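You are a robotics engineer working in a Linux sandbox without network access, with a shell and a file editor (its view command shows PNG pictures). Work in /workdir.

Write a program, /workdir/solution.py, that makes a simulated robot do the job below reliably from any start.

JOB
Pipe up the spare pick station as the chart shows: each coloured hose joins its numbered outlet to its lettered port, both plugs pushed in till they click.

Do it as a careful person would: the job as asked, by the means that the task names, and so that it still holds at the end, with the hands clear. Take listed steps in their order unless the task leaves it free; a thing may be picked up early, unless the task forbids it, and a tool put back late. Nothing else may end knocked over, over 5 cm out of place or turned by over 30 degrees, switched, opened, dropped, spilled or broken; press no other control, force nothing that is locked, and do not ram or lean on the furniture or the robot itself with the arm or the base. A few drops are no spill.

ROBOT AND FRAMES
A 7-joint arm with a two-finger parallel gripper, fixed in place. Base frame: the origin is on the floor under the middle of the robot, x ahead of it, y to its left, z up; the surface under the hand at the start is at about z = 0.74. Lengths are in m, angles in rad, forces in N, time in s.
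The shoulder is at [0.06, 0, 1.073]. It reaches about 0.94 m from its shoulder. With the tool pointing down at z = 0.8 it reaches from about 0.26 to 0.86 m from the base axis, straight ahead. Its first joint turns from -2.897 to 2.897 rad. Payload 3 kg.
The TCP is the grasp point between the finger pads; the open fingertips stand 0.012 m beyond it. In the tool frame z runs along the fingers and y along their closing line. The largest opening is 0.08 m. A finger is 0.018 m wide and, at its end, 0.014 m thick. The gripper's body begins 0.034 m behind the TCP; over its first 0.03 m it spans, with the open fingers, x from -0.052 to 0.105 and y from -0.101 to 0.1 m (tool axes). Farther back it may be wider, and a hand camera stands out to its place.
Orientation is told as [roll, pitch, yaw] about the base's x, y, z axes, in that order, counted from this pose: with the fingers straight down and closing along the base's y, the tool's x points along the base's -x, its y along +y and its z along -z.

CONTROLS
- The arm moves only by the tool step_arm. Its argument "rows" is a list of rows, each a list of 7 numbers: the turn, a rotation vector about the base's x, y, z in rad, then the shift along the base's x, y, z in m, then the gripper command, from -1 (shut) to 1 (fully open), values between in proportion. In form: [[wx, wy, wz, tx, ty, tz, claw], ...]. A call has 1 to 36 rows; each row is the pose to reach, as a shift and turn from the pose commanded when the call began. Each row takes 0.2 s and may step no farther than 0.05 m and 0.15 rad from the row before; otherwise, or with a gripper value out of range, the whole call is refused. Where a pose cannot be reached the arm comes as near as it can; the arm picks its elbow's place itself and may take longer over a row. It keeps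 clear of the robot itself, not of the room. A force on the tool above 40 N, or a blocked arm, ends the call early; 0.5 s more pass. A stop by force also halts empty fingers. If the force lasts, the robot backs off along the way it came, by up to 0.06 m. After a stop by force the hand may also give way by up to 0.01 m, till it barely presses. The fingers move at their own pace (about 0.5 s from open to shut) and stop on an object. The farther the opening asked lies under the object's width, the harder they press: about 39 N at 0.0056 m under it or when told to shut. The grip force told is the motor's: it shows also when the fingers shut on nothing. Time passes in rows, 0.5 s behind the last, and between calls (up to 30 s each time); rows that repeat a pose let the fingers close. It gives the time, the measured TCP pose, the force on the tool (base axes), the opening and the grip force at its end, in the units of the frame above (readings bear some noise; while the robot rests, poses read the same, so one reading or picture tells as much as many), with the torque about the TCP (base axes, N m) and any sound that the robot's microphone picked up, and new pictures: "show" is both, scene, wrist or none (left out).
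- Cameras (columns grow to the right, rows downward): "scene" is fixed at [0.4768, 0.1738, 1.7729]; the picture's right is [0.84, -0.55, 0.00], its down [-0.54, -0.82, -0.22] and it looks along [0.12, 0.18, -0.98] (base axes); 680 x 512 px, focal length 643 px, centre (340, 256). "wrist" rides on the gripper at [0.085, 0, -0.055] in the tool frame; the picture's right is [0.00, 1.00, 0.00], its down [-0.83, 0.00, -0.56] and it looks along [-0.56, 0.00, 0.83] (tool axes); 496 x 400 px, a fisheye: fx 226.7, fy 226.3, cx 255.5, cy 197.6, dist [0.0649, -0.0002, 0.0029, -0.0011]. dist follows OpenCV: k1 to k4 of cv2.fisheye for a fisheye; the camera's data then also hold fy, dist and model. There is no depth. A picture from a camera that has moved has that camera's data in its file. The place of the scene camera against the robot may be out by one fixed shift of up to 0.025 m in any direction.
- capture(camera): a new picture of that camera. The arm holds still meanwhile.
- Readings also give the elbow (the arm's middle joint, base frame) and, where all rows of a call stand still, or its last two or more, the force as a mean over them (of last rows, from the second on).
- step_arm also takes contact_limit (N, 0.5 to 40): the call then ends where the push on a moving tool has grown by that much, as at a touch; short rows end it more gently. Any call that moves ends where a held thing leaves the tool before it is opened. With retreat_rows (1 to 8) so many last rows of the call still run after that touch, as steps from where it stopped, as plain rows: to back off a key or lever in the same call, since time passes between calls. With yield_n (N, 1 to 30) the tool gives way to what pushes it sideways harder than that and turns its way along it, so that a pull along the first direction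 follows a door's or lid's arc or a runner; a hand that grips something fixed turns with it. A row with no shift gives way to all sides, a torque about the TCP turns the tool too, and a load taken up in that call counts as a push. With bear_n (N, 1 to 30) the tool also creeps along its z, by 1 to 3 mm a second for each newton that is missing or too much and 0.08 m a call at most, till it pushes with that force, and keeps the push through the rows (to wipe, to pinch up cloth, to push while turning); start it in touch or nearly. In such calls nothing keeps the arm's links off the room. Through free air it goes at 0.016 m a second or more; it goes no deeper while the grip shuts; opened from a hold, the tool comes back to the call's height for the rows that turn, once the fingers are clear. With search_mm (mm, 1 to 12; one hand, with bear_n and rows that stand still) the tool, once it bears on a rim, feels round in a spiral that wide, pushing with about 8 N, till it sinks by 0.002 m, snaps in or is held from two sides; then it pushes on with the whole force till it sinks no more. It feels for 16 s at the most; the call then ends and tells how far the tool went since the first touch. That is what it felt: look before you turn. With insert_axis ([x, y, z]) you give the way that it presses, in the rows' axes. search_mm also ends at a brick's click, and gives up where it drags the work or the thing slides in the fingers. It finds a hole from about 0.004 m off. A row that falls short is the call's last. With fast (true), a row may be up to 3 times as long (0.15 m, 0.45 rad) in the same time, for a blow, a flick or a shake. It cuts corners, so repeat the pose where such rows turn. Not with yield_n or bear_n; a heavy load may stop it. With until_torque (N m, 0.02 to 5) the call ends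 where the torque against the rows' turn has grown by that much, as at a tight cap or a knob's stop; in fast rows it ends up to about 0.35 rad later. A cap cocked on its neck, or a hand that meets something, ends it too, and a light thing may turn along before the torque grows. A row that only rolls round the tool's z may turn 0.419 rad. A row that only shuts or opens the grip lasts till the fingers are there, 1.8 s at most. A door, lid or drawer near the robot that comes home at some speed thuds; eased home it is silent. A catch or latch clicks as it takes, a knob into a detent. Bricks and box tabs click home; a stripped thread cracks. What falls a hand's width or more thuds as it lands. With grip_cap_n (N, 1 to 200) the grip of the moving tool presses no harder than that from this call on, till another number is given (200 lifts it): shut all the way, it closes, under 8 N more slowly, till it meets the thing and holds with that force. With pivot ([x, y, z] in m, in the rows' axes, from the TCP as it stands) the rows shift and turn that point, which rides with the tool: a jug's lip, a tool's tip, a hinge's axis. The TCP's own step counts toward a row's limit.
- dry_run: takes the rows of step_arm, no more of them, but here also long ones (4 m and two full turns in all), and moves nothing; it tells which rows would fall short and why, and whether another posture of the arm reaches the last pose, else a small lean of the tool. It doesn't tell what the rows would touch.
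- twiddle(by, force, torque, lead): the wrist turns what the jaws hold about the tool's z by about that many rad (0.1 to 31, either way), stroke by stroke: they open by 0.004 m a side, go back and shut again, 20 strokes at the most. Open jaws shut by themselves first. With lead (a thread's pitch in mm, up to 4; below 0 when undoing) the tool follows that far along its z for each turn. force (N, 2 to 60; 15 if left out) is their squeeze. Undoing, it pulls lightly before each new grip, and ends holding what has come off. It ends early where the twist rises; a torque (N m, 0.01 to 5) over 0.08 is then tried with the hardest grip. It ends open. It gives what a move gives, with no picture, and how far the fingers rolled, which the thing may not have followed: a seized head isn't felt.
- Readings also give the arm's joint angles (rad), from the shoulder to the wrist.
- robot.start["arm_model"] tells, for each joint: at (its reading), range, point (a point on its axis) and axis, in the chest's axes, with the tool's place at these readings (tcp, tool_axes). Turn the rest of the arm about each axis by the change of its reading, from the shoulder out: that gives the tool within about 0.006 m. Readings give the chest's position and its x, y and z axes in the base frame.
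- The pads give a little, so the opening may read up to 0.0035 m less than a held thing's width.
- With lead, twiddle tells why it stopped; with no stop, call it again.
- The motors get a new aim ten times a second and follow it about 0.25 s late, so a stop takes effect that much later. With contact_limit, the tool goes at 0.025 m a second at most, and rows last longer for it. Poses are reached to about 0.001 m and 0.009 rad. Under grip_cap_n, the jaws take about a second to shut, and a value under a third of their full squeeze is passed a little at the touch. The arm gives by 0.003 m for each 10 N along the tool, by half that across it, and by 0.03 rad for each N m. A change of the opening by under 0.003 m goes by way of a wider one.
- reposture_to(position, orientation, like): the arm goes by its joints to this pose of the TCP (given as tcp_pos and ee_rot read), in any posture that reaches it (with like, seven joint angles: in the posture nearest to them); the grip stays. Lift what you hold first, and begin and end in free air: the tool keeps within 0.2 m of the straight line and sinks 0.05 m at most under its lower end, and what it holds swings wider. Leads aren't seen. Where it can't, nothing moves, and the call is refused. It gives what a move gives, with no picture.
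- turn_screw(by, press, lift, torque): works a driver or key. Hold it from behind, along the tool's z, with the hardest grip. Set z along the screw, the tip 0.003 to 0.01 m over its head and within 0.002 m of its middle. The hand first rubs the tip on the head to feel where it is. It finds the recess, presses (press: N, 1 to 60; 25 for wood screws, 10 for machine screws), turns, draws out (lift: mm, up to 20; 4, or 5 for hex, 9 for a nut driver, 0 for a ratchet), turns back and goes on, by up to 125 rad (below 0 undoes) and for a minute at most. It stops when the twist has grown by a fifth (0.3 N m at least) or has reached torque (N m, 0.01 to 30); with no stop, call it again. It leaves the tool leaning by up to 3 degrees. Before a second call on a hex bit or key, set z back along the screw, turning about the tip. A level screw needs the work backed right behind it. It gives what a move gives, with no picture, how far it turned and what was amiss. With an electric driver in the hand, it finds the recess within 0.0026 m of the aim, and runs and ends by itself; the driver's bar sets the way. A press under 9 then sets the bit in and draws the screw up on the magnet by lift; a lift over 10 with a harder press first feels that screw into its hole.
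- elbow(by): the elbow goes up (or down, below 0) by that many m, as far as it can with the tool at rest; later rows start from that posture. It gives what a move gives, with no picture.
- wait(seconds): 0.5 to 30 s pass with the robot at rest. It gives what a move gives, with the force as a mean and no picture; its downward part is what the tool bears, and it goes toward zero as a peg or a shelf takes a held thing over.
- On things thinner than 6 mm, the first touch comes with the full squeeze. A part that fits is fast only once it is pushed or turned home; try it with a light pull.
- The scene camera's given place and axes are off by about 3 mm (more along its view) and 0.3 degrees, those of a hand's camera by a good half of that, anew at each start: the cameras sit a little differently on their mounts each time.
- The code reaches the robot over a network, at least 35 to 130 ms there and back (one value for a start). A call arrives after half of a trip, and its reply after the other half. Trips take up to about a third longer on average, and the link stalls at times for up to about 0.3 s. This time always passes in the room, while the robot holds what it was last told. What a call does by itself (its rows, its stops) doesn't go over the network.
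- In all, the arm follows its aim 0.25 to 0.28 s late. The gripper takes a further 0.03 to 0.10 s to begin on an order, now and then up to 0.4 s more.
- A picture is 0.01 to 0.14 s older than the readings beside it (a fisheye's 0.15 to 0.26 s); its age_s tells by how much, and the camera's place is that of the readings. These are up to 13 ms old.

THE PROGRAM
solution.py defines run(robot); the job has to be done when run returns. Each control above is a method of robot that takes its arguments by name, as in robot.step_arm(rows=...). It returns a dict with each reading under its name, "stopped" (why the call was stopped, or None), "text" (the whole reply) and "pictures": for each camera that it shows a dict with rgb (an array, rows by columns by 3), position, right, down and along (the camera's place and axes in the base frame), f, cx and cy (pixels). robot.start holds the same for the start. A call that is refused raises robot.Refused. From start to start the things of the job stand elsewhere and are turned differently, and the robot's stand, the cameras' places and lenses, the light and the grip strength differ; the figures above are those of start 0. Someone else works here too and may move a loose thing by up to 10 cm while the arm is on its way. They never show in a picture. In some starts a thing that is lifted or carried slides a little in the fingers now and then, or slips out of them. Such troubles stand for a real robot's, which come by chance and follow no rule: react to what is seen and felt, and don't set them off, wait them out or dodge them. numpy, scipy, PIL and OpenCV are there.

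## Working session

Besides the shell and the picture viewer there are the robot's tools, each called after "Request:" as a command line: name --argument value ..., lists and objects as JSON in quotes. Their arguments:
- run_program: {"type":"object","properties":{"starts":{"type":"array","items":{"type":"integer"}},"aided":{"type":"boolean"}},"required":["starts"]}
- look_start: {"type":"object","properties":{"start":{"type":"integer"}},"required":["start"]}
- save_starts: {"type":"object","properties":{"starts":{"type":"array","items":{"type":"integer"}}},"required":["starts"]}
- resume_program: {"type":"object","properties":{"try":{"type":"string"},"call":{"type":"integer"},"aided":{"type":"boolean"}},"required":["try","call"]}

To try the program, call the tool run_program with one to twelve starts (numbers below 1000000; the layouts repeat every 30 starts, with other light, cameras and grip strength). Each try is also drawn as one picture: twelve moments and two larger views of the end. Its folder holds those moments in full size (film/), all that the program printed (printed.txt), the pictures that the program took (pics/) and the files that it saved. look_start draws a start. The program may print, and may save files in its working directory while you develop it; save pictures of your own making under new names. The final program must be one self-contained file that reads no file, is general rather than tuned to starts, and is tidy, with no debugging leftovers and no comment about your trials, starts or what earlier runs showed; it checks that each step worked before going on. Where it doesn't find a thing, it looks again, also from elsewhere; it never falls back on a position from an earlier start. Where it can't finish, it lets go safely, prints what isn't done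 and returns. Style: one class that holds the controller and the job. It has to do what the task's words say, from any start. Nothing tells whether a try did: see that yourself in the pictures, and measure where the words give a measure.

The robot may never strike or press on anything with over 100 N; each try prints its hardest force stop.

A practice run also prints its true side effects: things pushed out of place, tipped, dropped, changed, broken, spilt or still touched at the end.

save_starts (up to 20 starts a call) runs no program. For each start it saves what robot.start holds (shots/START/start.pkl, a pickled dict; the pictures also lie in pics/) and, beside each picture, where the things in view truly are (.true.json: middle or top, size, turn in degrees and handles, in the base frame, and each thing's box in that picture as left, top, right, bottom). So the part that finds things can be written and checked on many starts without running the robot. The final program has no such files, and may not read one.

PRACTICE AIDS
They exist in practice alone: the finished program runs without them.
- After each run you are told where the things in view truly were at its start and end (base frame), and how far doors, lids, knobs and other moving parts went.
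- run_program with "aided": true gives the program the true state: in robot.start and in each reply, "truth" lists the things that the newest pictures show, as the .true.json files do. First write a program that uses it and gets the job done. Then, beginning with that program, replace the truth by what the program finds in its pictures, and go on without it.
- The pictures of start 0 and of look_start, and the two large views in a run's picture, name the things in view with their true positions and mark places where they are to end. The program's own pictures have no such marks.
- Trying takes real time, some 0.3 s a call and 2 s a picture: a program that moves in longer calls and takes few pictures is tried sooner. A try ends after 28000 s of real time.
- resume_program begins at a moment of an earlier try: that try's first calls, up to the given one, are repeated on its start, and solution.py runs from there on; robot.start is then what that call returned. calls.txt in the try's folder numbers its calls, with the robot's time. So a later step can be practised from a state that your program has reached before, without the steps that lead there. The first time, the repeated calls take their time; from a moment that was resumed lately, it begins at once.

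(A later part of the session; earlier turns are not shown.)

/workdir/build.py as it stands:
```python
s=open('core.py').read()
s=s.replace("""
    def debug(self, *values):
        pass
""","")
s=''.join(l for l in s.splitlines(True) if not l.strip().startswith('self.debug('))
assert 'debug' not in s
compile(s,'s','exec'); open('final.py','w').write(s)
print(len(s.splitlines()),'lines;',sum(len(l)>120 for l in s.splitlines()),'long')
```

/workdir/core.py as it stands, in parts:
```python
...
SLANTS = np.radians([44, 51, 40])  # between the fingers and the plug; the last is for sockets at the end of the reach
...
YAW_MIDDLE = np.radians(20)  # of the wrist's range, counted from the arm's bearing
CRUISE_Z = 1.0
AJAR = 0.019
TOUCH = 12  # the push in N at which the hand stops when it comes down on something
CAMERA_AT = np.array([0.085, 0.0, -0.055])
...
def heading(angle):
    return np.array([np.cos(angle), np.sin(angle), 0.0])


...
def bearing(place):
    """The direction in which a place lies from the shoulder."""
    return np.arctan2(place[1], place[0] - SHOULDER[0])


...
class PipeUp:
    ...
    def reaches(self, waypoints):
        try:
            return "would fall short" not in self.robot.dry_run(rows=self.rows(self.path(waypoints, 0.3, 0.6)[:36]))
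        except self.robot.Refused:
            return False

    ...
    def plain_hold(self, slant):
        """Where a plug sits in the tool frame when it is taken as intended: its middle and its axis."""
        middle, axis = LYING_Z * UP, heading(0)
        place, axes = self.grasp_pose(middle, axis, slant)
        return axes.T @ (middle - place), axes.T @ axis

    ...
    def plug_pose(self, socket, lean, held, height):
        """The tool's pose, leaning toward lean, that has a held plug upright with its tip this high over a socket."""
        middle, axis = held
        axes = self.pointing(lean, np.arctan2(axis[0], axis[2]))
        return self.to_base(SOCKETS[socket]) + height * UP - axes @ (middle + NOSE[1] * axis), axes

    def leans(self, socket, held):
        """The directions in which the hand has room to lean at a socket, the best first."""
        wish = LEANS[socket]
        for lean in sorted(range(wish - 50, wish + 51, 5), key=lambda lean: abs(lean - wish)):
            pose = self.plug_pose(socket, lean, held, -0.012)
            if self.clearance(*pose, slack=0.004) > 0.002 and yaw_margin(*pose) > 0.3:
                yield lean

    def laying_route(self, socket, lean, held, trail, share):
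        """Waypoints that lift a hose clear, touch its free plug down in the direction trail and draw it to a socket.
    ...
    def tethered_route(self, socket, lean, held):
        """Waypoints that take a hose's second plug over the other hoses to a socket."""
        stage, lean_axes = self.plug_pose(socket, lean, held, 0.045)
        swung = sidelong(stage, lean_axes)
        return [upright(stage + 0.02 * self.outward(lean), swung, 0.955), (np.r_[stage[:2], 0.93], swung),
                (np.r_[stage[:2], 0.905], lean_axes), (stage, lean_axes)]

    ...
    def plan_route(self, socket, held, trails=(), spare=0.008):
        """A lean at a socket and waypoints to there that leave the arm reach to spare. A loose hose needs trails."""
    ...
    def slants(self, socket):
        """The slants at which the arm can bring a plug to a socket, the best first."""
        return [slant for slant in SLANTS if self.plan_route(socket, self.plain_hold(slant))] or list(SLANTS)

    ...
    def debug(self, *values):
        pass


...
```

```bash
cd /workdir && sed -n 420,850p core.py
```

```text
    def to_station(self, points):
        return (np.asarray(points, float) - self.origin) @ self.frame

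    @staticmethod
    def spot_station(view):
        """Where the pattern of ten white labels fits the picture best: score (0 to 1), x, y, yaw."""
        cell = 0.002
        xs, ys = np.arange(0.0, 1.0, cell), np.arange(-0.7, 0.8, cell)
        shade = np.log(sample(view, grid(UP * LABEL_Z, heading(0), heading(np.pi / 2), xs, ys)).min(2) + 12)
        radius = np.hypot(*np.mgrid[-9:10, -9:10]) * cell
        label, ground = (radius >= 0.006) & (radius <= 0.0105), (radius >= 0.0145) & (radius <= 0.018)
        kernel = (label / label.sum() - ground / ground.sum()).astype(np.float32)
        response = np.clip(cv2.filter2D(shade, -1, kernel) / 0.6, -0.5, 1.0)
        best = (-1.0, 0.0, 0.0, 0.0)
        for yaw in np.radians(np.arange(-179.0, 180.0, 2.0)):
            offsets = np.rint(LABELS @ turn([0, 0, yaw]).T / cell).astype(int)
            score = sum(np.roll(response, (-dy, -dx), (0, 1)) for dx, dy, _ in offsets) / len(offsets)
            j, i = np.unravel_index(score.argmax(), score.shape)
            best = max(best, (float(score[j, i]), xs[i], ys[j], yaw))
        return best

    def sight_mark(self, view, mark, is_label, reach):
        """The pixel at which a label or a socket's hole near the station point mark is seen, or None."""
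        cell = 0.0004
        half = 34 if is_label else 16
        y, x = np.mgrid[-half:half + 1, -half:half + 1] * cell
        if is_label:
            size = np.maximum(abs(x), abs(y))
            bright, dark = (size > 0.009) & (size <= 0.011), (size > 0.011) & (size < 0.013)
        else:
            size = np.hypot(x, y)
            bright, dark = (size > 0.0035) & (size < 0.0058), size < 0.003
        kernel = (bright / bright.sum() - dark / dark.sum()).astype(np.float32)
        margin = int(reach / cell)
        steps = np.arange(-half - margin, half + margin + 1) * cell
        centre = self.to_base(mark)
        patch = sample(view, grid(centre, self.frame[:, 0], self.frame[:, 1], steps, steps)).mean(2)
        score = cv2.matchTemplate(patch, kernel, cv2.TM_CCORR)
        top = peak(score)
        if top is None or patch.min() < 1 or score.max() < 0.25 * patch.mean():
            return None
        return project(view, centre + self.frame[:, :2] @ (top - margin) * cell)

    def fit_station(self, views):
        """Fits the station's place and the hand camera's mounting error to the labels and holes seen."""
        marks = np.vstack([LABELS, HOLES])
        state = np.r_[self.origin, np.arctan2(self.frame[1, 0], self.frame[0, 0]), self.mount_error]
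        for reach in (0.008, 0.004, 0.003):
            seen = []
            for view in views:
                mounted = self.remount(view, state[4:])
                pixels = {k: self.sight_mark(mounted, mark, k < len(LABELS), reach) for k, mark in enumerate(marks)}
                pixels = {k: pixel for k, pixel in pixels.items() if pixel is not None}
                if pixels:
                    seen.append((view, marks[list(pixels)], np.array(list(pixels.values()))))

            def misfit(x):
                errors = [project(self.remount(view, x[4:]), x[:3] + points @ turn([0, 0, x[3]]).T) - pixels
                          for view, points, pixels in seen]
                return np.concatenate([*map(np.ravel, errors), 0.3 * x[4:] / 0.003, [0.3 * x[2] / 0.001]])

            fit = least_squares(misfit, state, loss="cauchy", f_scale=0.4, x_scale=0.001)
            state = fit.x
            self.origin, self.frame = state[:3], turn([0, 0, state[3]])
        self.mount_error = state[4:]
        return int((np.linalg.norm(fit.fun[:-7].reshape(-1, 2), axis=1) < 0.8).sum())

    def sight_station(self, views):
        """Takes the station's rough place from the best of the views. Tells whether any shows it."""
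        score, x, y, yaw = max(map(self.spot_station, views))
        self.origin, self.frame, self.chart = np.array([x, y, 0.0]), turn(yaw * UP), None
        return score > 0.55

    def measure_station(self):
        """Looks at the station from five sides, and then at the chart's foot. Tells whether both fit what is seen."""
        ahead = bearing(self.origin)
        views = [self.look_at(self.to_base([0, 0, 0.77]), 0.28, ahead, -0.3)]
        if not self.sight_station(views):
            return False
        for u, distance, twist, tilt in STATION_VIEWS:
            views.append(self.look_at(self.to_base([u, 0, 0.77]), distance, ahead + twist, tilt))
        return self.fit_station(views) > 50 and self.fit_chart([self.overlook(u, 0.11) for u in (-0.08, 0.08)]) > 0.6

    def find_station(self):
        """Looks for the station from one place after the other."""
        views = [self.view_of(picture) for picture in self.now["pictures"].values()]
        for ahead in (0.0, 0.9, -0.5, 0.45):
            if self.sight_station(views) and self.measure_station():
                return True
            self.follow(self.over(0.42 * heading(ahead) + 1.1 * UP, tool_axes(ahead, -0.2)), rest=1)
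            views = [self.look("scene"), self.look()]
        return False

    def fit_chart(self, views):
        """Finds the chart by the edge along its foot. Gives the share of that edge that was seen."""
        cell = 0.002
        xs, ys = np.arange(-0.5, 0.5, cell), np.arange(0.17, 0.40, cell)
        step = np.float32(np.repeat([-1, 1], 5) / 5)[:, None]
        sights = [self.free_sight(view) for view in views]
        best = (-1.0, None)
        for angle in np.radians(np.arange(-24, 25.0)):
            axes = self.frame @ turn(angle * UP)
            points = grid(self.to_base(TABLE_Z * UP), axes[:, 0], axes[:, 1], xs, ys)
            edges = [cv2.filter2D(np.log(sample(view, points).mean(2) + 8), -1, step)
                     * (cv2.erode(sample(view, points, sight), np.ones((11, 3))) > 0.99)
                     for view, sight in zip(views, sights)]
            edge = np.tanh(np.max(edges, axis=0) / 0.25)
            score = cv2.blur(edge, (int(CHART_WIDTH / cell), 1), borderType=cv2.BORDER_CONSTANT)
            cell_at = np.unravel_index(score.argmax(), score.shape)
            best = max(best, (score.max(), (points[cell_at], axes)), key=lambda entry: entry[0])
        self.chart = best[1]
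        return best[0]

    # ------------------------------------------------------------------- plugs

    def free_sight(self, view):
        """A mask of a wrist picture that leaves out the fingers and, once it is found, the chart."""
        place, axes = view["tool"]
        mask = np.ones(view["rgb"].shape[:2], np.float32)
        mask[int(project(view, place + axes @ FINGER_CORNER)[1]) - 5:] = 0
        if self.chart is not None:
            rim = shell([(-0.5, 0), (0.5, 0), (0.5, 1), (-0.5, 1)], 0, 0, 0.1)
            height = CHART_TOP - TABLE_Z
            rim = rim[:len(rim) // 2] @ [[CHART_WIDTH + 0.01, 0, 0], [0, 0, 0], [0, CHART_SLOPE * height, height]]
            cv2.fillPoly(mask, [np.int32(project(view, self.chart[0] + rim @ self.chart[1].T))], 0)
        return mask

    def table_map(self, view, colour, height):
        """Where a colour is seen on a level plane."""
        points = grid(self.to_base([0, 0, height]), self.frame[:, 0], self.frame[:, 1], MAP_US, MAP_VS)
        return np.float32(paint(sample(view, points), colour, MAP_CELL) * sample(view, points, self.free_sight(view)))

    def spot_plugs(self, view, colour):
        """Plugs of a colour that seem to lie on the table: (score, middle, axis toward the nose), best first."""
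        cover = self.table_map(view, colour, LYING_Z)
        blobs = cv2.GaussianBlur(cover, (0, 0), 4) - cv2.GaussianBlur(cover, (0, 0), 12)
        rows, columns = np.nonzero(ON_TABLE & (blobs > 0.18) & (blobs == cv2.dilate(blobs, np.ones((13, 13)))))
        angles = np.radians(np.arange(0, 360, 6.0))
        along, across = np.meshgrid(np.arange(-32, 26.0), np.arange(-13, 14.0), indexing="ij")
        cos, sin = np.cos(angles)[:, None, None], np.sin(angles)[:, None, None]
        dx = np.float32(along * cos - across * sin).reshape(len(angles), -1)
        dy = np.float32(along * sin + across * cos).reshape(len(angles), -1)
        side = abs(across)
        body, flanks = (abs(along) <= 8) & (side <= 4), (abs(along) <= 10) & (side >= 9)
        nose, shoulders = (along >= 14) & (side <= 6), (along <= -13) & (side >= 7)
        found = []
        for row, column in zip(rows, columns):
            seen = cv2.remap(cover, dx + np.float32(column), dy + np.float32(row), cv2.INTER_LINEAR)
            seen = seen.reshape(-1, *along.shape)
            hose = seen[:, :12, 9:18].max(2).mean(1)
            score = (0.7 * seen[:, body].mean(1) + 0.5 * np.minimum(hose, 0.6) - seen[:, flanks].mean(1)
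                     - 0.7 * seen[:, nose].mean(1) - 0.5 * seen[:, shoulders].mean(1))
            k = score.argmax()
            middle = self.to_base([MAP_US[column], MAP_VS[row], LYING_Z])
            found.append((float(score[k]), middle, self.frame @ heading(angles[k])))
        return sorted((plug for plug in found if plug[0] > 0.4), key=lambda plug: -plug[0])

    @staticmethod
    def draw_plug(eye, plane, metal, middle, axis):
        """A plug as seen from eye on a square patch (centre, axes, cell, half): its body is 1, its ends are metal."""
        centre, axes, cell, half = plane
        fine = 3
        canvas = np.zeros((fine * (2 * half + 1),) * 2, np.float32)
        side = unit(np.cross(axis, axes[2]))
        angles = np.linspace(0, 2 * np.pi, 16, endpoint=False)[:, None]
        ring = np.cos(angles) * side + np.sin(angles) * np.cross(axis, side)
        level = (eye - middle) @ axis
        shades = {NOSE: metal, BODY: 1.0, COLLAR: metal, STUB: 1.0 if metal else 0.0}
        for part in sorted(shades, key=lambda part: -max(part[0] - level, level - part[1])):
            rays = (np.vstack([middle + end * axis + part[2] * ring for end in part[:2]]) - eye) @ axes.T
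            spots = rays[:, :2] / rays[:, 2:] * np.linalg.norm(centre - eye) / cell
            corners = np.rint(((spots + half) * fine + (fine - 1) / 2) * 16).astype(np.int32)
            cv2.fillConvexPoly(canvas, cv2.convexHull(corners), shades[part], cv2.LINE_8, 4)
        return cv2.resize(canvas, (2 * half + 1,) * 2, interpolation=cv2.INTER_AREA)

    def fit_plug(self, views, colour, middle, axis, keep_height=False):
        """Fits a plug's pose to its outline in the views: middle, axis and the worst view's likeness (1 is good)."""
        cell, half = 0.0005, 56
        steps = np.arange(-half, half + 1) * cell
        black = colour == "black"
        metal = -0.4 if black else 0.0
        patches, unhidden = [], []
        for view in views:
            ray = unit(middle - view["position"])
            right = unit(np.cross(view["axes"][1], ray))
            axes = np.array([right, np.cross(ray, right), ray])
            patch = sample(view, grid(middle, axes[0], axes[1], steps, steps))
            cover = np.float32(-np.log(patch.mean(2) + 8) if black else paint(patch, colour, cell))
            patches.append((view["position"], (middle, axes, cell, half), cover))
            others = np.max([paint(patch, name, cell) for name in TINTS if name != colour], axis=0)
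            unhidden.append(cv2.dilate(np.uint8(others > 0.4), np.ones((7, 7))) == 0)
        side = unit(np.cross(UP, axis))
        top = np.cross(axis, side)

        def pose(x):
            x = x * ([1, 1, 0, 1, 0] if keep_height else 1)
            return middle + x[:3] * 0.001, unit(axis + 0.05 * (x[3] * side + x[4] * top))

        def soft(image, width):
            """Blurs a patch; for a black plug it also takes out what is as smooth as a shadow."""
            image = cv2.GaussianBlur(image, (0, 0), width)
            return image - cv2.GaussianBlur(image, (0, 0), 7) if black else image

        def compare(x, soften, masks):
            for (eye, plane, cover), mask in zip(patches, masks):
                drawn = self.draw_plug(eye, plane, metal, *pose(x))
                yield soft(drawn, np.hypot(soften, 1.2))[mask], soft(cover, soften)[mask]

        def misfit(x, soften, masks):
            errors = [drawn * (drawn @ seen) / (drawn @ drawn + 1e-6) - seen
                      for drawn, seen in compare(x, soften, masks)]
            return np.concatenate([*errors, 0.1 * x[2:]])

        x = np.zeros(5)
        for soften, rim in ((4.0, 27), (1.0, 13)):
            outlines = [self.draw_plug(eye, plane, float(black), *pose(x)) for eye, plane, _ in patches]
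            masks = unhidden & (np.array([cv2.dilate(outline, np.ones((rim, rim))) for outline in outlines]) > 0.5)
            if masks.sum((1, 2)).min() < 600:
                return middle, axis, 0.0
            for _ in range(6):
                slopes = np.array([(misfit(x + d, soften, masks) - misfit(x - d, soften, masks)) / 0.8
                                   for d in 0.4 * np.eye(5)])
                change = -np.linalg.solve(slopes @ slopes.T + 0.01 * np.eye(5), slopes @ misfit(x, soften, masks))
                x = x + np.clip(change, -3, 3)
                if abs(change).max() < 0.08:
                    break
        likeness = min(np.corrcoef(drawn, seen)[0, 1] if min(drawn.std(), seen.std()) > 0.02 else 0.0
                       for drawn, seen in compare(x, 1.0, masks))
        return *pose(x), float(likeness) / (0.75 if black else 1.0)

    # -------------------------------------------------------------- finding

    def outward(self, degrees):
        """The level direction at this angle in the station's frame: 0 is to the right, 90 toward the chart."""
        return self.frame @ heading(np.radians(degrees))

    def pointing(self, degrees, tilt):
        """Tool axes with the camera toward this direction of the station; a tilt above 0 lowers the camera."""
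        return self.frame @ tool_axes(np.radians(degrees + 180), tilt)

    def overlook(self, u, v):
        """A picture from above of the table round a place."""
        axes = self.pointing(0 if u > 0 else 180, -0.45)
        place = self.to_base([u, v, TABLE_Z]) - axes @ (CAMERA_ALONG * 0.32 + CAMERA_AT)
        self.opening = AJAR
        self.straighten()
        self.follow(self.over(place, axes), rest=1)
        return self.look()

    def survey(self, colour, u, v):
        """Looks at the table round a place, and notes where hoses of other colours lie."""
        view = self.overlook(u, v)
        hoses = {name: np.uint8(self.table_map(view, name, TABLE_Z + 0.003) > (0.4 if name in TINTS else 0.6))
                 for name in CHART}
        hoses["black"] = cv2.morphologyEx(hoses["black"], cv2.MORPH_CLOSE, np.ones((5, 5)))
        hoses["black"] &= 1 - cv2.dilate(sum(hoses[name] for name in TINTS).clip(0, 1), np.ones((11, 11)))
        others = [name for name in CHART if name != colour and not set(CHART[name]) <= set(self.seated)]
        taken = sum(map(hoses.get, others), 0 * hoses[colour])
        fresh = (abs(MAP_US - u - 0.05 * np.sign(u)) < 0.16) & (abs(MAP_VS - v) < 0.25)[:, None]
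        self.clutter[fresh] = (ON_TABLE & (taken > 0))[fresh]
        plugs = cv2.morphologyEx(self.clutter, cv2.MORPH_OPEN, cv2.getStructuringElement(cv2.MORPH_ELLIPSE, (7, 7)))
        for body in cv2.findContours(plugs, cv2.RETR_EXTERNAL, cv2.CHAIN_APPROX_NONE)[0]:
            along, centre = cv2.fitLine(body, cv2.DIST_L2, 0, 0.01, 0.01).reshape(2, 2)
            cv2.polylines(plugs, [np.int32(centre + np.outer([-19, 19], along))], False, 1, 5)
        self.room_maps = [np.minimum(cv2.distanceTransform(1 - things, cv2.DIST_L2, 3) * MAP_CELL, 1)
                          for things in (self.clutter, plugs)]
        return view

    def room(self, points):
        """How near points on the table come to the hoses of other colours, and how near to their plugs."""
        columns, rows = np.rint((self.to_station(points)[:, :2] - [MAP_US[0], MAP_VS[0]]) / MAP_CELL).astype(int).T
        cells = np.clip(rows, 0, len(MAP_VS) - 1), np.clip(columns, 0, len(MAP_US) - 1)
        return [room_map[cells].min(initial=1.0) for room_map in self.room_maps]

    def loose_plugs(self, colour, side):
        """Yields the loose plugs of a colour as (middle, axis), looking from one place after the other."""
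        tried = []
        for u, v in SURVEYS:
            view = self.survey(colour, u * side, v)
            plugs = []
            for _, middle, axis in self.spot_plugs(view, colour)[:6]:
                middle, axis, likeness = self.fit_plug([view], colour, middle, axis, keep_height=True)
                if likeness > 0.64 and all(np.linalg.norm(middle - other) > 0.015 for other in tried):
                    plugs.append((middle, axis))
            self.debug("plugs", colour, u * side, v, [(self.to_station(m)[:2], (a @ self.frame)[:2]) for m, a in plugs])
            for plug in sorted(plugs, key=lambda plug: (min(self.awkwardness(*plug), 1), self.to_station(plug[0])[1])):
                plug = self.measure(colour, *plug)
                if plug is not None:
                    tried.append(plug[0])
                    yield plug

    def awkwardness(self, middle, axis, slant=SLANTS[0]):
        """How hard it is to take a plug that lies so at a slant: 0 is easy, and from 1 on it is not to be tried."""
        place, axes = self.grasp_pose(middle, axis, slant)
        outward = axes[:, 2] @ heading(bearing(place))
        from_hoses, from_plugs = self.finger_room(place, axes)
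        round_wrist = self.wrist_clearance(place, axes, wrist_roll(place, axes))
        return max(np.interp(self.clearance(place, axes), [-0.1, 0.003, 0.012], [10, 1, 0]),
                   np.interp(round_wrist, [-0.1, 0.012, 0.03], [10, 1, 0]),
                   np.interp(outward, [0.41, 0.57, 1.0], [0, 1, 3]),
                   np.interp(yaw_margin(place, axes), [0, 0.3, 0.5], [2, 1, 0]),
                   np.interp(from_hoses, [0, 0.001, 0.012], [1.5, 0.8, 0]),
                   np.interp(from_plugs, [0, 0.005, 0.02], [2, 1, 0]))

    def finger_room(self, place, axes):
        """How far the tips of the fingers, standing ajar, are from other hoses and from their plugs."""
        tips = [(x, side * (AJAR / 2 + y), 0.012) for x in (-0.008, 0, 0.008) for y in (-0.003, 0.002, 0.007, 0.012)
                for side in (-1, 1)]
        tips = place + np.array(tips) @ axes.T
        return self.room(tips[tips[:, 2] < TABLE_Z + 0.005])[0], self.room(tips[tips[:, 2] < TABLE_Z + 0.013])[1]

    def rank_spots(self, spots):
        """Sorts spots (middle, axis, cost) by how well a plug that lies there can be picked up for plugging."""
        def cost(spot):
            middle, axis, extra = spot
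            u, v, _ = self.to_station(middle + 0.02 * axis)
            from_hoses, from_plugs = self.room(middle + np.outer([-0.018, -0.006, 0.006, 0.018], axis))
            crowded = max(0.02 - from_hoses, 0) / 0.02 + max(0.05 - from_plugs, 0) / 0.02
            awkward = sum(self.awkwardness(middle, turn(spring * UP) @ axis) for spring in (-0.2, 0, 0.2))
            used = sum(np.linalg.norm(middle - other) < 0.02 for other in self.used_spots)
            return extra + awkward + crowded + used + max(-0.12 - v, -0.345 - u, u - 0.40, 0) / 0.015

        return [spot[:2] for spot in sorted(spots, key=cost)]

    def trail_spots(self, socket, wish, within):
        """Places for the free plug of a hose that hangs from a socket, within so many degrees of the direction wish."""
        foot = np.r_[self.to_base(SOCKETS[socket])[:2], LYING_Z]
        return self.rank_spots([(foot + TRAIL * self.outward(wish + off), self.outward(wish + off), abs(off) / 60)
                                for off in range(-within, within + 1, 4)])

    def lane_spots(self, middle, axis):
        """Places beside the station for a plug of a loose hose, with the nose to the front."""
        side = np.sign(self.to_station(middle)[0])
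        spots = [(self.to_base([side * u, v, LYING_Z]), self.outward(nose)) for u in np.arange(0.23, 0.37, 0.015)
                 for v in (-0.10, -0.07, -0.04, 0.0) for nose in (235, 255, 270, 285, 305)]
        return self.rank_spots([(place, nose, np.linalg.norm(place - middle) / 0.2 + 1 - nose @ axis
                                 + (1 - nose @ self.outward(270))) for place, nose in spots])

    # --------------------------------------------------------------- picking

    @staticmethod
    def grasp_pose(middle, axis, slant, flip=False):
        """The tool's pose on a lying plug, with the fingers at the angle slant to the way its nose points."""
        top = unit(UP - axis * axis[2])
        z = np.cos(slant) * axis - np.sin(slant) * top
        x = (np.sin(slant) * axis + np.cos(slant) * top) * (-1 if flip else 1)
        lowest = FINGER_CORNER @ abs(np.array([x, 0 * x, z]) @ np.column_stack([top, UP]))
        place = middle - GRIP * np.cos(slant) / np.cos(SLANTS[0]) * axis + (lowest[0] - 0.005) * top
        place[2] = max(place[2], TABLE_Z + 0.0004 + lowest[1])
        return place, np.column_stack([x, np.cross(z, x), z])

    def plain_hold(self, slant):
        """Where a plug sits in the tool frame when it is taken as intended: its middle and its axis."""
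        middle, axis = LYING_Z * UP, heading(0)
        place, axes = self.grasp_pose(middle, axis, slant)
        return axes.T @ (middle - place), axes.T @ axis

    def close_views(self, point, axis):
        """Two pictures from close by, to the left and to the right of something that lies along axis."""
        axes = upright(point, tool_axes(np.arctan2(axis[1], axis[0]) + np.pi, 0), CRUISE_Z)[1] @ turn([0, 0.26, 0])
        ahead = unit(axes[:, 0] * [1, 1, 0])
        self.opening = AJAR
        views = []
        for sideways in (0.055, -0.055):
            stand = np.r_[point[:2], max(point[2] + 0.08, 0.845)] - 0.01 * ahead + sideways * axes[:, 1]
            if abs(self.to_station(stand)[:2] / [0.17, 0.10]).max() < 1:
                stand[2] = max(stand[2], 0.89)
            stands = [stand + back * (0.5 * UP - self.outward(90)) for back in np.arange(0, 0.2, 0.02)]
            stand = next((stand for stand in stands if self.clearance(stand, axes) > 0.008), stands[-1])
            self.follow(self.over(stand, axes, near=0.16), rest=1)
            views.append(self.look())
        return views

    def measure(self, colour, middle, axis):
        """Looks at a plug from close by. Gives its pose, or None if it is not there."""
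        return self.locate(self.close_views(middle, axis), colour, middle, axis)

    def locate(self, views, colour, middle, axis):
        """A plug's pose in two views, lying flat or held up by its hose. A black one is tried either way round."""
        poses = []
        for way in (axis, -axis) if colour == "black" else (axis,):
            flat = self.fit_plug(views, colour, middle, way, keep_height=True)
            free = self.fit_plug(views, colour, *flat[:2])
            if free[0][2] > LYING_Z + 0.004 or free[1][2] > 0.3:
                free = self.fit_plug(views, colour, free[0], -free[1] if free[1][2] > 0.3 else free[1])
            self.debug("measure", colour, flat, free)
            lifted = (free[0][2] > LYING_Z + 0.0025 or abs(free[1][2]) > 0.16) and free[2] > flat[2]
            poses.append(free if lifted else (flat[0], unit(flat[1] * [1, 1, 0]), flat[2]))
        middle, axis, likeness = max(poses, key=lambda pose: pose[2])
        middle[2] = max(middle[2], TABLE_Z + NOSE[2] - 0.02 * axis[2])
        return (middle, axis) if likeness > 0.66 else None

    def hose_holds(self, colour, middle, axis):
        """Follows the hose behind a plug in two views, and gives places to take it by: (point, axis, offset)."""
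        views = self.close_views(middle - 0.085 * unit(axis * [1, 1, 0]), axis)
        covers = [np.float32(paint(view["rgb"], colour, 0.0007)) for view in views]
        bends = 0.06 * np.array(list(itertools.product(range(-7, 8), repeat=2)))
        point, way = middle + COLLAR[0] * axis, axis
        holds = []
        for offset in COLLAR[0] - np.arange(0.01, 0.135, 0.01):
            side = unit(np.cross(UP, way))
            ways = unit(way + bends @ [side, np.cross(way, side)])
            points = point - ways[:, None] * np.linspace(0.003, 0.018, 6)[:, None]
            points[..., 2] = np.maximum(points[..., 2], TABLE_Z + STUB[2])
            seen = np.min([sample(view, points, cover) for view, cover in zip(views, covers)], axis=0).mean(1)
            k = np.argmax(seen - 0.1 * np.linalg.norm(bends, axis=1))
            if seen[k] < 0.2:
                break
            way = unit(point - points[k, -1])
            point = point - 0.01 * way
            holds.append((point - 0.002 * UP, way, offset))
        self.debug("hose", [self.to_station(hold[0]) for hold in holds[1::3]])
        return holds

    def gauge(self, colour):
        """How far the held plug has slid along its axis; None if it isn't seen, or not alone between the fingers."""
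        view = self.look()
        middle, axis = self.position + self.axes @ self.held[0], self.axes @ self.held[1]
        cell = 0.00025
        widths, lengths = np.arange(-24, 25) * cell, np.arange(-0.030, 0.030, cell)
        facing = unit(view["position"] - middle)
        strip = sample(view, grid(middle + 0.005 * facing, self.axes[:, 1], axis, widths, lengths))
        cover = -np.log(strip.mean(2) + 8) if colour == "black" else paint(strip, colour, cell)
        ends = np.repeat([-1, 1, 0, 1, -1], [16, 16, 48, 16, 16]) / 32
        score = np.correlate(cover[:, 12:37].mean(1), ends)
        k = score.argmax()
        body = cover[k + 40:k + 88].mean(0)
        centred = colour == "black" or abs(body @ widths) < 0.00125 * body.sum()
        self.debug("gauge", colour, lengths[k] + (len(ends) - 1) / 2 * cell, score[k], "off %.1f" % (1000 * body @ widths / body.sum()), centred)
        return lengths[k] + (len(ends) - 1) / 2 * cell if score[k] > 0.15 and centred else None
```

```bash
cd /workdir && sed -n 850,1266p core.py
```

```text
        return lengths[k] + (len(ends) - 1) / 2 * cell if score[k] > 0.15 and centred else None

    def holds(self):
        return PLUG_WIDTHS[0] < self.now["gripper_width"] < PLUG_WIDTHS[1]

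    def failures(self, place, axes):
        """How often a grasp has failed at a place, turned ones counting half; infinite once that is too often."""
        count = sum(1.0 if np.linalg.norm(axes - other_axes) < 0.3 else 0.5
                    for other, other_axes in self.failed_grasps if np.linalg.norm(place - other) < 0.018)
        return count if count < 1.5 else np.inf

    def grab(self, place, axes, least=PLUG_WIDTHS[0]):
        """Shuts the fingers at the given pose of the tool. Tells whether they hold something of the right width."""
        self.opening = AJAR
        height = 0.02 if np.linalg.norm(self.aim[0] - place) < 0.04 else 0.04
        descent = [(place + rise * UP, axes) for rise in (0.005, 0.002, 0.0007, 0)]
        if (self.follow(self.over(place + height * UP, axes, near=0.16))
                and self.wrist_clearance(place, axes, self.now["joint angles"][6]) > 0.012
                and self.follow(descent, step=0.012, rest=1, contact_limit=TOUCH)
                and self.position[2] < place[2] + 0.004):
            if self.force[2] > 3:
                self.go(self.position + 0.0004 * UP, axes)
            self.set_opening(0.0)
            return least < self.now["gripper_width"] < PLUG_WIDTHS[1]
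        return False

    def pick(self, colour, middle, axis, slant):
        """Takes a plug at a slant, and grips it anew if it sits too far in or out. A flat one is pressed true."""
        for least, most in GRIP_ERRORS:
            place, axes = self.grasp_pose(middle, axis, slant)
            if not self.grab(place, axes):
                break
            if axis[2] == 0:
                self.go(place - 0.0018 * UP, axes, rest=2)
            self.debug("flat", axis[2] == 0, self.position[2] - place[2], self.force)
            self.held = (self.axes.T @ (middle - self.position) * [1, 0, 1], unit(self.axes.T @ axis * [1, 0, 1]))
            self.go(place + 0.002 * UP, axes)
            if not self.regauge(colour):
                break
            if least < self.grip_error() < most:
                return True
            middle = middle + self.grip_error() * unit(axis * [1, 1, 0])
            self.let_go(0.02 * UP)
        self.let_go(0.05 * UP)
        return False

    def grip_error(self):
        """How much farther than is best the held plug stands out of the fingers."""
        return self.held[0] @ self.held[1] - GRIP

    def regauge(self, colour):
        shift = self.gauge(colour) if self.holds() else None
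        if shift is None:
            return False
        self.held = (self.held[0] + shift * self.held[1], self.held[1])
        return True

    def let_go(self, retreat):
        self.set_opening(AJAR, rows=2)
        self.held = None
        self.go(self.aim[0] + retreat, step=0.02)

    def shift_route(self, start, end, nose, loose):
        """Waypoints that move a plug; a loose hose that has to turn far is lifted clear and laid out anew."""
        swing = abs(yaw_and_tilt(*start)[0] - yaw_and_tilt(*end)[0])
        lift, lower = [(start[0] + 0.05 * UP, start[1])], [(end[0] + rise * UP, end[1]) for rise in (0.05, 0.025, 0)]
        if swing < (1.0 if loose else 2.0):
            return lift + lower
        if loose:
            above = end[0] - 0.17 * nose
            return [*lift, upright(*start, 1.02), upright(above, end[1], 1.02), upright(above, end[1], 0.97), *lower]
        return None

    def shift_plug(self, holds, goals, loose):
        """Moves a plug that the hand cannot take at a slant to the first of the goals that it can get to."""
        def grasp(point, axis, slant, flip, skew):
            return self.grasp_pose(point, turn(skew * UP) @ axis, slant, flip)

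        def cost(hold, way):
            pose = grasp(*hold[:2], *way)
            gap = min(self.clearance(*pose), self.finger_room(*pose)[1] - 0.001)
            if gap < 0.001 or yaw_margin(*pose) < 0.3:
                return np.inf
            crowded = np.interp(self.room([hold[0]])[0], [0.004, 0.016], [3, 0])
            return (abs(way[0] - np.pi / 2) + abs(way[2]) + 15 * abs(hold[2]) + crowded + self.failures(*pose)
                    - 100 * min(gap, 0.008) - min(yaw_margin(*pose), 1))

        ways = itertools.product(np.radians([90, 75, 105, 60, 120]), (False, True), (0, -0.25, 0.25))
        options = sorted(((cost(hold, way), hold, way) for way in ways for hold in holds), key=lambda option: option[0])
        for _, (point, axis, offset), way in (option for option in options[:30] if option[0] < np.inf):
            start = grasp(point, axis, *way)
            by_hose = offset < COLLAR[0]
            if not by_hose:
                start = start[0] + (0.003 if self.finger_room(*start)[0] < 0.001 else 0.0015) * UP, start[1]
            for middle, nose in goals[:12]:
                place, axes = grasp(middle + offset * nose, nose, *way)
                end = np.r_[place[:2], max(start[0][2], place[2]) + 0.002], axes
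                route = self.shift_route(start, end, nose, loose)
                if route and self.clearance(*end) > 0.003 and yaw_margin(*end) > 0.3:
                    break
            else:
                continue
            if self.reaches(self.over(start[0] + 0.04 * UP, start[1], near=0.16) + [start] + route):
                self.debug("shift", self.to_station(middle)[:2], (nose @ self.frame)[:2], np.degrees(way[0]), way[1:], offset, len(route), self.clearance(*start), self.awkwardness(middle, nose))
                if self.grab(*start, least=0.0 if by_hose else PLUG_WIDTHS[0]):
                    self.creep_in(route)
                else:
                    self.failed_grasps.append(start)
                self.let_go(0.08 * UP)
                self.used_spots.append(middle)
                return True
        return False

    # -------------------------------------------------------------- plugging

    def plug_pose(self, socket, lean, held, height):
        """The tool's pose, leaning toward lean, that has a held plug upright with its tip this high over a socket."""
        middle, axis = held
        axes = self.pointing(lean, np.arctan2(axis[0], axis[2]))
        return self.to_base(SOCKETS[socket]) + height * UP - axes @ (middle + NOSE[1] * axis), axes

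    def leans(self, socket, held):
        """The directions in which the hand has room to lean at a socket, the best first."""
        wish = LEANS[socket]
        for lean in sorted(range(wish - 50, wish + 51, 5), key=lambda lean: abs(lean - wish)):
            pose = self.plug_pose(socket, lean, held, -0.012)
            if self.clearance(*pose, slack=0.004) > 0.002 and yaw_margin(*pose) > 0.3:
                yield lean

    def laying_route(self, socket, lean, held, trail, share):
        """Waypoints that lift a hose clear, touch its free plug down in the direction trail and draw it to a socket.

        The hanging hose falls the way that the held plug's tail is tipped; share (0 to 1) tips it toward trail.
        """
        place, axes = self.aim
        stage, lean_axes = self.plug_pose(socket, lean, held, 0.04)

        def tipped(angle, part, twist):
            twisted = turn(twist * UP) @ lean_axes
            plumb = upright(stage, twisted, CRUISE_Z)[1]
            return turn(part * turn_between(plumb, turn(angle * np.cross(UP, trail)) @ twisted)) @ plumb

        spread = np.arctan2(trail @ self.outward(lean + 90), trail @ self.outward(lean))
        twist = -np.sign(spread) * max(np.radians(SPREAD) - abs(spread), 0)
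        last_yaw = bearing(stage + (TOUCHDOWN - HANG) * trail) + YAW_MIDDLE + 2.9
        twist = min(twist, last_yaw - yaw_and_tilt(stage, tipped(0.6, share, 0))[0])
        hanging = tipped(0.6, share, twist)
        above = np.r_[(stage + TOUCHDOWN * trail + HANG * unit(hanging @ held[1] * [1, 1, 0]))[:2], CRUISE_Z]
        above = above if share else upright(above, hanging, CRUISE_Z)[0]
        crossing = self.to_station(place)[0] * np.sign(self.to_station(above)[0]) < 0.165
        height = 1.19 if crossing and self.seated else 1.08 if crossing else 1.01
        return [upright(place, axes, height), upright(above, hanging, height), (above, hanging),
                (stage + 0.06 * trail + 0.025 * UP, tipped(0.35, max(share, 0.5), twist / 2)), (stage, lean_axes)]

    def tethered_route(self, socket, lean, held):
        """Waypoints that take a hose's second plug over the other hoses to a socket."""
        stage, lean_axes = self.plug_pose(socket, lean, held, 0.045)
        swung = sidelong(stage, lean_axes)
        return [upright(stage + 0.02 * self.outward(lean), swung, 0.955), (np.r_[stage[:2], 0.93], swung),
                (np.r_[stage[:2], 0.905], lean_axes), (stage, lean_axes)]

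    def depth(self, socket):
        """How far the held plug's tip is under a socket's mouth."""
        tip = self.position + self.axes @ (self.held[0] + NOSE[1] * self.held[1])
        return SOCKETS[socket][2] - self.to_station(tip)[2]

    def press(self, socket, place, axes):
        """Pushes the held plug down from a pose over a socket, easing off side loads. Gives "in", "rim" or "off"."""
        if not self.go(place + 0.003 * UP, axes, step=0.015, rest=2, contact_limit=TOUCH):
            return "off"
        idle = self.force
        self.clicked = False
        for reach in (0.003, 0.0055, 0.008, 0.011, 0.0145, 0.0175, 0.020):
            self.send([(place - reach * UP, axes)] * 3)
            push = self.force - idle
            self.debug("press", reach, self.depth(socket), push @ self.frame, self.now.get("heard"))
            if self.clicked or self.now["stopped"] or push[2] > 26:
                break
            if push[2] > 5 and self.depth(socket) < 0.0025:
                return "rim"
            if push[2] < 3.5 and self.depth(socket) > 0.0085:
                return "off"
            place[:2] += 0.00015 * push[:2]
        return "in" if self.stays(idle) else "off"

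    def stays(self, idle):
        """Tries the held plug with a light pull, and presses it back down if it holds."""
        seat = self.position[2]
        for lift in (seat + 0.001 - self.aim[0][2], *[0.0008] * 6):
            self.nudge(lift)
            self.debug("pull", (idle - self.force)[2], self.position[2] - seat, self.now.get("heard"))
            if self.position[2] - seat > 0.0025:
                break
            if (idle - self.force)[2] > 3:
                self.nudge(-0.0045)
                self.debug("back", (self.force - idle)[2], self.position[2] - seat)
                self.nudge(0.0025)
                self.debug("eased", (self.force - idle)[2], self.position[2] - seat)
                return True
        return False

    def shove(self, socket):
        """Takes a plug that stands in a socket by its collar and pushes on its shoulder. Tells whether it is home."""
        axes = self.aim[1]
        mouth = self.to_base(SOCKETS[socket]) - axes @ FINGER_CORNER
        place = mouth + 0.0285 * UP
        self.set_opening(AJAR, rows=2)
        self.follow([(np.r_[self.aim[0][:2], place[2]], axes), (place, axes)], step=0.01, rest=1)
        self.set_opening(0.0)
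        idle = self.force
        for reach in np.arange(0.005, 0.023, 0.0025):
            self.send([(place - reach * UP, axes)] * 3)
            self.debug("shove", reach, (self.position - mouth)[2], (self.force - idle) @ self.frame, self.now["gripper_width"])
            if self.clicked or self.now["stopped"] or (self.force - idle)[2] > 27:
                break
        home = self.clicked or ((self.force - idle)[2] > 22 and (self.position - mouth)[2] < 0.0205)
        self.send([(np.r_[self.aim[0][:2], self.position[2]], axes)] * 2)
        return home

    def insert(self, colour, socket, lean):
        """Feels for a socket's hole with light touches and pushes the held plug in. Tells whether it found the hole."""
        if not self.regauge(colour) or abs(self.grip_error()) > 0.006:
            return False
        place, axes = self.plug_pose(socket, lean, self.held, 0.0)
        for along, across in PROBES:
            outcome = self.press(socket, place + along * self.outward(lean) + across * self.outward(lean + 90), axes)
            self.debug("insert", socket, along, across, outcome)
            if outcome == "in":
                return True
            self.go(np.r_[self.aim[0][:2], place[2] + 0.004], step=0.01)
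            if outcome == "off":
                break
        return False

    def withdraw(self):
        """Lets go of a plug that stands in a socket and rises clear of the hoses."""
        self.let_go(-0.035 * self.axes[:, 2])
        place, axes = np.r_[self.aim[0][:2], 0.935], self.aim[1]
        swung = sidelong(place, axes)
        swing = [(place - 0.035 * UP, axes), (place, swung)]
        rise = [(place - 0.065 * UP, axes)] if np.allclose(swung, axes) else swing
        self.follow([*rise, upright(place, swung, CRUISE_Z)])

    def put_down(self, spots):
        """Lays the held plug on the first spot that the hand can get to, and lets go."""
        here = self.aim
        for middle, axis in spots if self.holds() else []:
            axes = self.grasp_pose(middle, axis, STEEP)[1]
            place = middle + NOSE[1] * axis + 0.002 * UP - axes @ (self.held[0] + NOSE[1] * self.held[1])
            inward = unit((self.origin - place) * [1, 1, 0])
            route = [(np.r_[here[0][:2], 0.93], here[1]), upright(*here, 0.955),
                     upright(place + 0.09 * inward, axes, 0.94), (place + 0.04 * UP, axes), (place, axes)]
            if self.reaches(route):
                self.creep_in(route)
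                break
        self.let_go(0.05 * UP)

    def plan_route(self, socket, held, trails=(), spare=0.008):
        """A lean at a socket and waypoints to there that leave the arm reach to spare. A loose hose needs trails."""
        for lean in self.leans(socket, held):
            routes = [self.laying_route(socket, lean, held, trail, share) for share in (1, 0) for trail in trails]
            for route in routes or [self.tethered_route(socket, lean, held)]:
                beyond = route[-1][0] + spare * heading(bearing(route[-1][0])), route[-1][1]
                if self.reaches(route + [beyond, self.plug_pose(socket, lean, held, -0.012)]):
                    self.debug("lean" if held is self.held else "try", lean, *([(1 - k // len(trails), round(np.degrees(np.arctan2(*(trails[k % len(trails)] @ self.frame)[1::-1])))) for k, r in enumerate(routes) if r is route] or [(0, 0)])[0])
                    return lean, route
        return None

    def slants(self, socket):
        """The slants at which the arm can bring a plug to a socket, the best first."""
        return [slant for slant in SLANTS if self.plan_route(socket, self.plain_hold(slant))] or list(SLANTS)

    def deliver(self, colour, socket):
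        """Carries the held plug to a socket and pushes it home. A loose hose's other end is laid out on the way."""
        anchor = self.anchor(colour)
        spots = self.trail_spots(anchor or socket, TRAILS[colour], 32 if anchor else 20)
        place, axes = self.aim
        inward = unit((self.origin - place) * [1, 1, 0]) * (0.09 if anchor else 0.0)
        lifted = self.follow([(place + 0.04 * UP, axes), upright(place + inward, axes, 0.94)], step=0.03)
        self.raise_elbow()
        trails = [] if anchor else [trail for _, trail in spots]
        plan = lifted and (self.plan_route(socket, self.held, trails) or self.plan_route(socket, self.held, trails, 0))
        if plan and self.creep_in(plan[1]) and self.insert(colour, socket, plan[0]):
            if self.clicked or self.shove(socket) or self.shove(socket):
                self.seated[socket] = colour
            self.withdraw()
        else:
            self.put_down(spots if anchor else self.trail_spots(socket, TRAILS[colour] + 30, 20))

    def lay_anew(self, colour, socket):
        """Draws a seated plug out again to lay its hose out afresh, when the free end is out of the hand's reach."""
        held = self.plain_hold(self.slants(socket)[0])
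        for lean in self.leans(socket, held):
            place, axes = self.plug_pose(socket, lean, held, -SEATED_DEPTH)
            hover = place - 0.035 * axes[:, 2]
            route = self.over(np.r_[hover[:2], 0.97], sidelong(hover, axes))
            route += [(np.r_[hover[:2], 0.92], axes), (hover, axes)]
            if self.reaches(route + [(place, axes)]):
                break
        else:
            return
        if self.creep_in(route + [(place, axes)]):
            self.set_opening(0.0)
            self.held = held
            idle = self.force
            for lift in np.arange(0.002, 0.02, 0.002) if self.regauge(colour) else []:
                self.send([(place + lift * UP, axes)] * 2)
                self.debug("unplug", lift, self.depth(socket), (idle - self.force)[2])
                if (idle - self.force)[2] > 22 or self.popped:
                    break
            self.send([(self.position, axes)] * 2)
        if self.popped and self.holds():
            self.popped = False
            del self.seated[socket]
            self.deliver(colour, socket)
        else:
            self.withdraw()

    def slanted_grasps(self, middle, axis, slants):
        """The ways to take a plug for plugging, the best first: (middle, axis, slant). Some turn it a little."""
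        slants = sorted(slants, reverse=True) if axis[2] < 0 else slants
        options = []
        for (rank, slant), skew in itertools.product(enumerate(slants), (0, -0.13, 0.13, -0.26, 0.26, -0.38, 0.38)):
            turned = turn(skew * UP) @ axis
            turned[2] = axis[2]
            way = middle + 0.005 * (turned - axis), turned, slant
            awkward = self.awkwardness(*way) + 0.4 * self.failures(*self.grasp_pose(*way))
            if awkward < 1:
                options.append((awkward + 0.3 * rank + 2 * abs(skew), way))
        self.debug("ways", [round(option[0], 2) for option in options])
        return [way for _, way in sorted(options, key=lambda option: option[0])]

    def anchor(self, colour):
        """The socket in which a hose already has one end, or None."""
        return next((socket for socket in CHART[colour] if socket in self.seated), None)

    def advance(self, colour, socket):
        """Does the next thing that brings a loose plug nearer to a socket. Tells whether there was any."""
        anchor = self.anchor(colour)
        for middle, axis in self.loose_plugs(colour, np.sign(np.cos(np.radians(TRAILS[colour])))):
            for way in self.slanted_grasps(middle, axis, self.slants(socket)[:2 if anchor else 1]):
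                start = self.grasp_pose(*way)
                if self.reaches(self.over(start[0] + 0.04 * UP, start[1], near=0.16) + [start]):
                    self.debug("way", np.degrees(way[2]), np.degrees(np.cross(axis, way[1])[2]), self.clearance(*start), self.wrist_clearance(*start, wrist_roll(*start)))
                    if self.pick(colour, *way):
                        self.deliver(colour, socket)
                    self.failed_grasps.append(start)
                    return True
            goals = self.trail_spots(anchor, TRAILS[colour], 32) if anchor else self.lane_spots(middle, axis)
            holds = [(middle + offset * axis, axis, offset) for offset in (0, -0.007, 0.007)]
            if (self.shift_plug(holds, goals, not anchor)
                    or self.shift_plug(self.hose_holds(colour, middle, axis), goals, not anchor)):
                return True
        return False

    def check_seats(self):
        """After the sound of a plug coming out: looks from three sides which of the seated ones are still there."""
        target = self.to_base([0, 0, 0.8])
        self.rise()
        views = [self.look_at(target, 0.26, bearing(target) + twist, 0) for twist in (-1.2, 0.4, 2.0)]
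        steps = np.arange(-40, 41) * 0.0005
        for socket, colour in list(self.seated.items()):
            middle = self.to_base(SOCKETS[socket]) + (NOSE[1] - SEATED_DEPTH) * UP
            sides = [unit(np.cross(UP, middle - view["position"])) for view in views]
            patches = [sample(view, grid(middle, side, UP, steps, steps)) for view, side in zip(views, sides)]
            shares = [paint(patch, colour, 0.0005)[28:53, 33:48].mean() for patch in patches]
            self.debug("seat", socket, shares)
            if max(shares) < 0.3:
                del self.seated[socket]
        self.popped = False

    def plug_in(self, colour, socket):
        """One round of attempts to get a hose's plug into a socket."""
        self.debug("=====", colour, socket)
        self.failed_grasps, self.used_spots = [], []
        for _ in range(ATTEMPTS):
            if socket in self.seated or self.popped or not self.advance(colour, socket):
                break
        if self.popped:
            self.check_seats()

    def work(self):
        """Fills the sockets in their order. A hose whose second plug can't be had is laid anew for another round."""
        rounds = dict.fromkeys(LEANS, 0)
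        while waiting := [socket for socket in LEANS if socket not in self.seated and rounds[socket] < ROUNDS]:
            socket, colour = waiting[0], colour_of(waiting[0])
            self.plug_in(colour, socket)
            rounds[socket] += 1
            if socket not in self.seated and self.anchor(colour) and rounds[socket] < ROUNDS:
                self.lay_anew(colour, self.anchor(colour))

    def stand_clear(self):
        """Lays down what is still in the hand, and rises clear of the hoses."""
        if self.held is not None:
            self.put_down(self.lane_spots(self.position, self.outward(270)))
        self.rise()
        self.set_opening(0.08)

    def run(self):
        try:
            if self.find_station():
                self.work()
            else:
                print("The station was not found.")
        except self.robot.Refused as refusal:
            print(f"The robot refused a move: {refusal}")
        with contextlib.suppress(self.robot.Refused):
            self.stand_clear()
        missing = [f"{colour_of(socket)} into {socket}" for socket in SOCKETS if socket not in self.seated]
        print(f"Not plugged: {', '.join(missing)}." if missing else "All five hoses are plugged in at both ends.")

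    def debug(self, *values):
        pass


def run(robot):
    PipeUp(robot).run()
```

```bash
cd /workdir && python3 - <<'EOF'
s = open('core.py').read()
old = s[s.index("    def plan_route(self"):s.index("    def slants(self")]
new = '''    def plan_route(self, socket, held, trails=(), spares=SPARE_REACH):
        """A lean at a socket and waypoints to there that leave the arm reach to spare. A loose hose needs trails."""
        for spare, lean in itertools.product(spares, self.leans(socket, held)):
            home, axes = self.plug_pose(socket, lean, held, -0.018)
            pressing = [(home, axes), (home + spare * heading(bearing(home)), axes)]
            routes = [self.laying_route(socket, lean, held, trail, share) for share in (1, 0) for trail in trails]
            for route in routes or [self.tethered_route(socket, lean, held)]:
                if self.reaches(route + pressing):
                    self.debug("lean" if held is self.held else "try", lean, *([(1 - k // len(trails), round(np.degrees(np.arctan2(*(trails[k % len(trails)] @ self.frame)[1::-1])))) for k, r in enumerate(routes) if r is route] or [(0, 0)])[0], spare)
                    return lean, route
        return None

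'''
s = s.replace(old, new)
s = s.replace('''        return [slant for slant in SLANTS if self.plan_route(socket, self.plain_hold(slant))] or list(SLANTS)''',
'''        within = [slant for slant in SLANTS if self.plan_route(socket, self.plain_hold(slant), spares=SPARE_REACH[1:2])]
        return within or list(SLANTS)''')
s = s.replace('''plan = lifted and (self.plan_route(socket, self.held, trails) or self.plan_route(socket, self.held, trails, 0))''',
'''plan = lifted and self.plan_route(socket, self.held, trails)''')
s = s.replace('''CRUISE_Z = 1.0
''', '''CRUISE_Z = 1.0
SPARE_REACH = (0.02, 0.01, 0.0)  # how much farther the arm should be able to reach than a socket asks, at best
''')
open('core.py','w').write(s)
EOF
python3 build.py; cat sol_dev.py; cat dev.py | head -120; cat seq.py | head -60
```

```text
1248 lines; 0 long
import sys; sys.path.insert(0,'/workdir')
from dev import Dev
import traceback
def run(robot):
    a=Dev(robot)
    try: a.run(); a.look('scene')
    except Exception: a.note(traceback.format_exc()[-600:])
    finally: a.save()
import sys,pickle,time,numpy as np,traceback
np.set_printoptions(precision=3,suppress=True,linewidth=220)
import core
from core import *
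def fmt(x):
    if isinstance(x,(float,np.floating)): return '%.4f'%x
    if isinstance(x,(list,tuple)): return '('+' '.join(map(fmt,x))+')'
    return str(x)
class Dev(PipeUp):
    def __init__(s,robot):
        s.log=[]; s.f=open('dev.txt','w'); s.g=open('calls_dev.txt','w'); s.tag=''; s.T=[]; s.keys=set(robot.start)|{'mean force','truth'}; super().__init__(robot)
    def note(s,*a): print('%6.1f'%s.now['time_s'],*map(fmt,a),file=s.f,flush=True)
    def debug(s,*a):
        if a[0]=='measure':
            out=[]
            for m,ax,lk in a[2:]:
                t=s.near(a[1],m)
                e=None if t is None else ((m+0.0025*ax-t['centre'])@np.c_[unit(ax*[1,1,0]),np.cross(UP,unit(ax*[1,1,0])),UP]*1000).round(1)
                out+=['| err',e,'yaw %.1f'%((np.degrees(np.arctan2(ax[1],ax[0]))-t['yaw'])%180-90) if t else '','z %.4f pitch %.1f lk %.2f'%(m[2],np.degrees(np.arcsin(ax[2])),lk)]
            s.note('measure',a[1],*out); return
        if a[0]=='press':
            s.pr=getattr(s,'pr',[])+['%.0f/%.1f%s%s'%(a[1]*1000,a[2]*1000,a[3].round().astype(int),a[4] or '')]; return
        if getattr(s,'pr',None): pr=s.pr; s.pr=[]; s.note('press',*pr)
        if a[0]=='gauge':
            m=s.position+s.axes@s.held[0]; t=s.near(a[1],m)
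            if t:
                ax=s.axes@s.held[1]; e=(t['centre']-m-0.0025*ax)@np.c_[ax,s.axes[:,1],np.cross(ax,s.axes[:,1])]*1000
                a=(*a,'true shift',e.round(1),'w',s.now['gripper_width'],'tilt',t.get('tilt'))
        s.note(*a)
    def near(s,col,m):
        T=[t for t in s.T if t['name']==col+' hose plug']
        return min(T,key=lambda t:np.linalg.norm(t['centre']-m)) if T else None
    def send(s,poses,**o):
        r=super().send(poses,**o); n=s.now
        err=np.linalg.norm(s.position-poses[-1][0]); ang=np.linalg.norm(turn_between(poses[-1][1],s.axes))
        print('%6.1f'%n['time_s'],len(poses),s.to_station(s.position) if s.origin is not None else '','F',n.get('mean force',n['ft_force']),'w',n['gripper_width'],'q',np.round(n['joint angles'],2),o,file=s.g,flush=True)
        if n['stopped']: s.note('   STOP',n['stopped'][:110])
        elif not r or ang>0.03: s.note('   SHORT',err,ang,np.round(n['joint angles'],2),''); print(n['text'],file=s.g)
        if 'heard' in n: s.note('   HEARD',n['heard'])
        s.extra(n)
        return r
    def extra(s,n):
        new=set(n)-s.keys
        if new: s.keys|=new; s.note('   KEY',[(k,str(n[k])[:60]) for k in new if k not in ('heard','joints allow a turn about the tool\'s z of')])
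    def reaches(s,w):
        try: r=s.robot.dry_run(rows=s.rows(s.path(w,0.3,0.6)[:36]))
        except s.robot.Refused as e: s.note('REFUSED',str(e)[:100]); return False
        if 'would fall short' in r: s.note('   dry',len(s.path(w,0.3,0.6)),r['would fall short'][:110])
        return 'would fall short' not in r
    def look(s,camera='wrist',tag=None):
        r=s.robot.capture(camera=camera); s.T=r.get('truth') or []
        v=s.view_of(r['pictures'][camera])
        s.log.append({**v,'rgb':v['rgb'].clip(0,255).astype(np.uint8),'cam':camera,'tag':'%s %.0f'%(tag or sys._getframe(1).f_code.co_name,s.now['time_s']),'t':s.now['time_s'],'truth':s.T,'held':s.held,'origin':s.origin,'frame':s.frame,'seated':dict(s.seated)}); return v
    def st(s,t=''):
        o=s.now; s.note(t,o['tcp_pos'],'err',(s.position-s.aim[0])*1000,turn_between(s.aim[1],s.axes).round(3),'F',o.get('mean force',o['ft_force']),'w',o['gripper_width'],o['grasp_force'],'q',np.round(o['joint angles'],2))
    def save(s): pickle.dump(s.log,open('log.pkl','wb'))
    def work(s):
        s.note('station',s.origin,s.mount_error); super().work(); s.note('seated',''.join(s.seated))
import sys,glob,re
for d in sorted(sum((glob.glob('runs/%s_start*'%r) for r in sys.argv[1:]),[])):
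    o=''; t=0
    try: lines=open(d+'/dev.txt').read().splitlines()
    except Exception: continue
    un=False
    for l in lines:
        w=l.split()
        if len(w)<2: continue
        try: t=float(w[0])
        except: continue
        k=w[1]
        if k=='=====': o+=' '+w[3]+':'
        elif k=='way': o+='P'
        elif k=='shift': o+='s' if float(re.findall(r'\) (-?[0-9.]+) \d+ ',l)[-1] if re.findall(r'\) (-?[0-9.]+) \d+ ',l) else 0)>-0.017 else 'h'
        elif k=='insert': o+={'in':'i','rim':'r','off':'o'}[w[-1]]
        elif k=='unplug':
            if not o.endswith('U'): o+='U'
        elif k=='shove':
            if not o.endswith('v'): o+='v'
        elif k=='STOP': o+='!'
        elif k=='SHORT': o+='~'
        elif k=='seat': o+='?'
    o=re.sub(r' \w:Pi(?= |$)','',o)
    print(d[5:8],d.split('start')[1],'%4.0f'%t,o,'' if len(lines[-1].split()[-1])==10 else lines[-1][:60])
```

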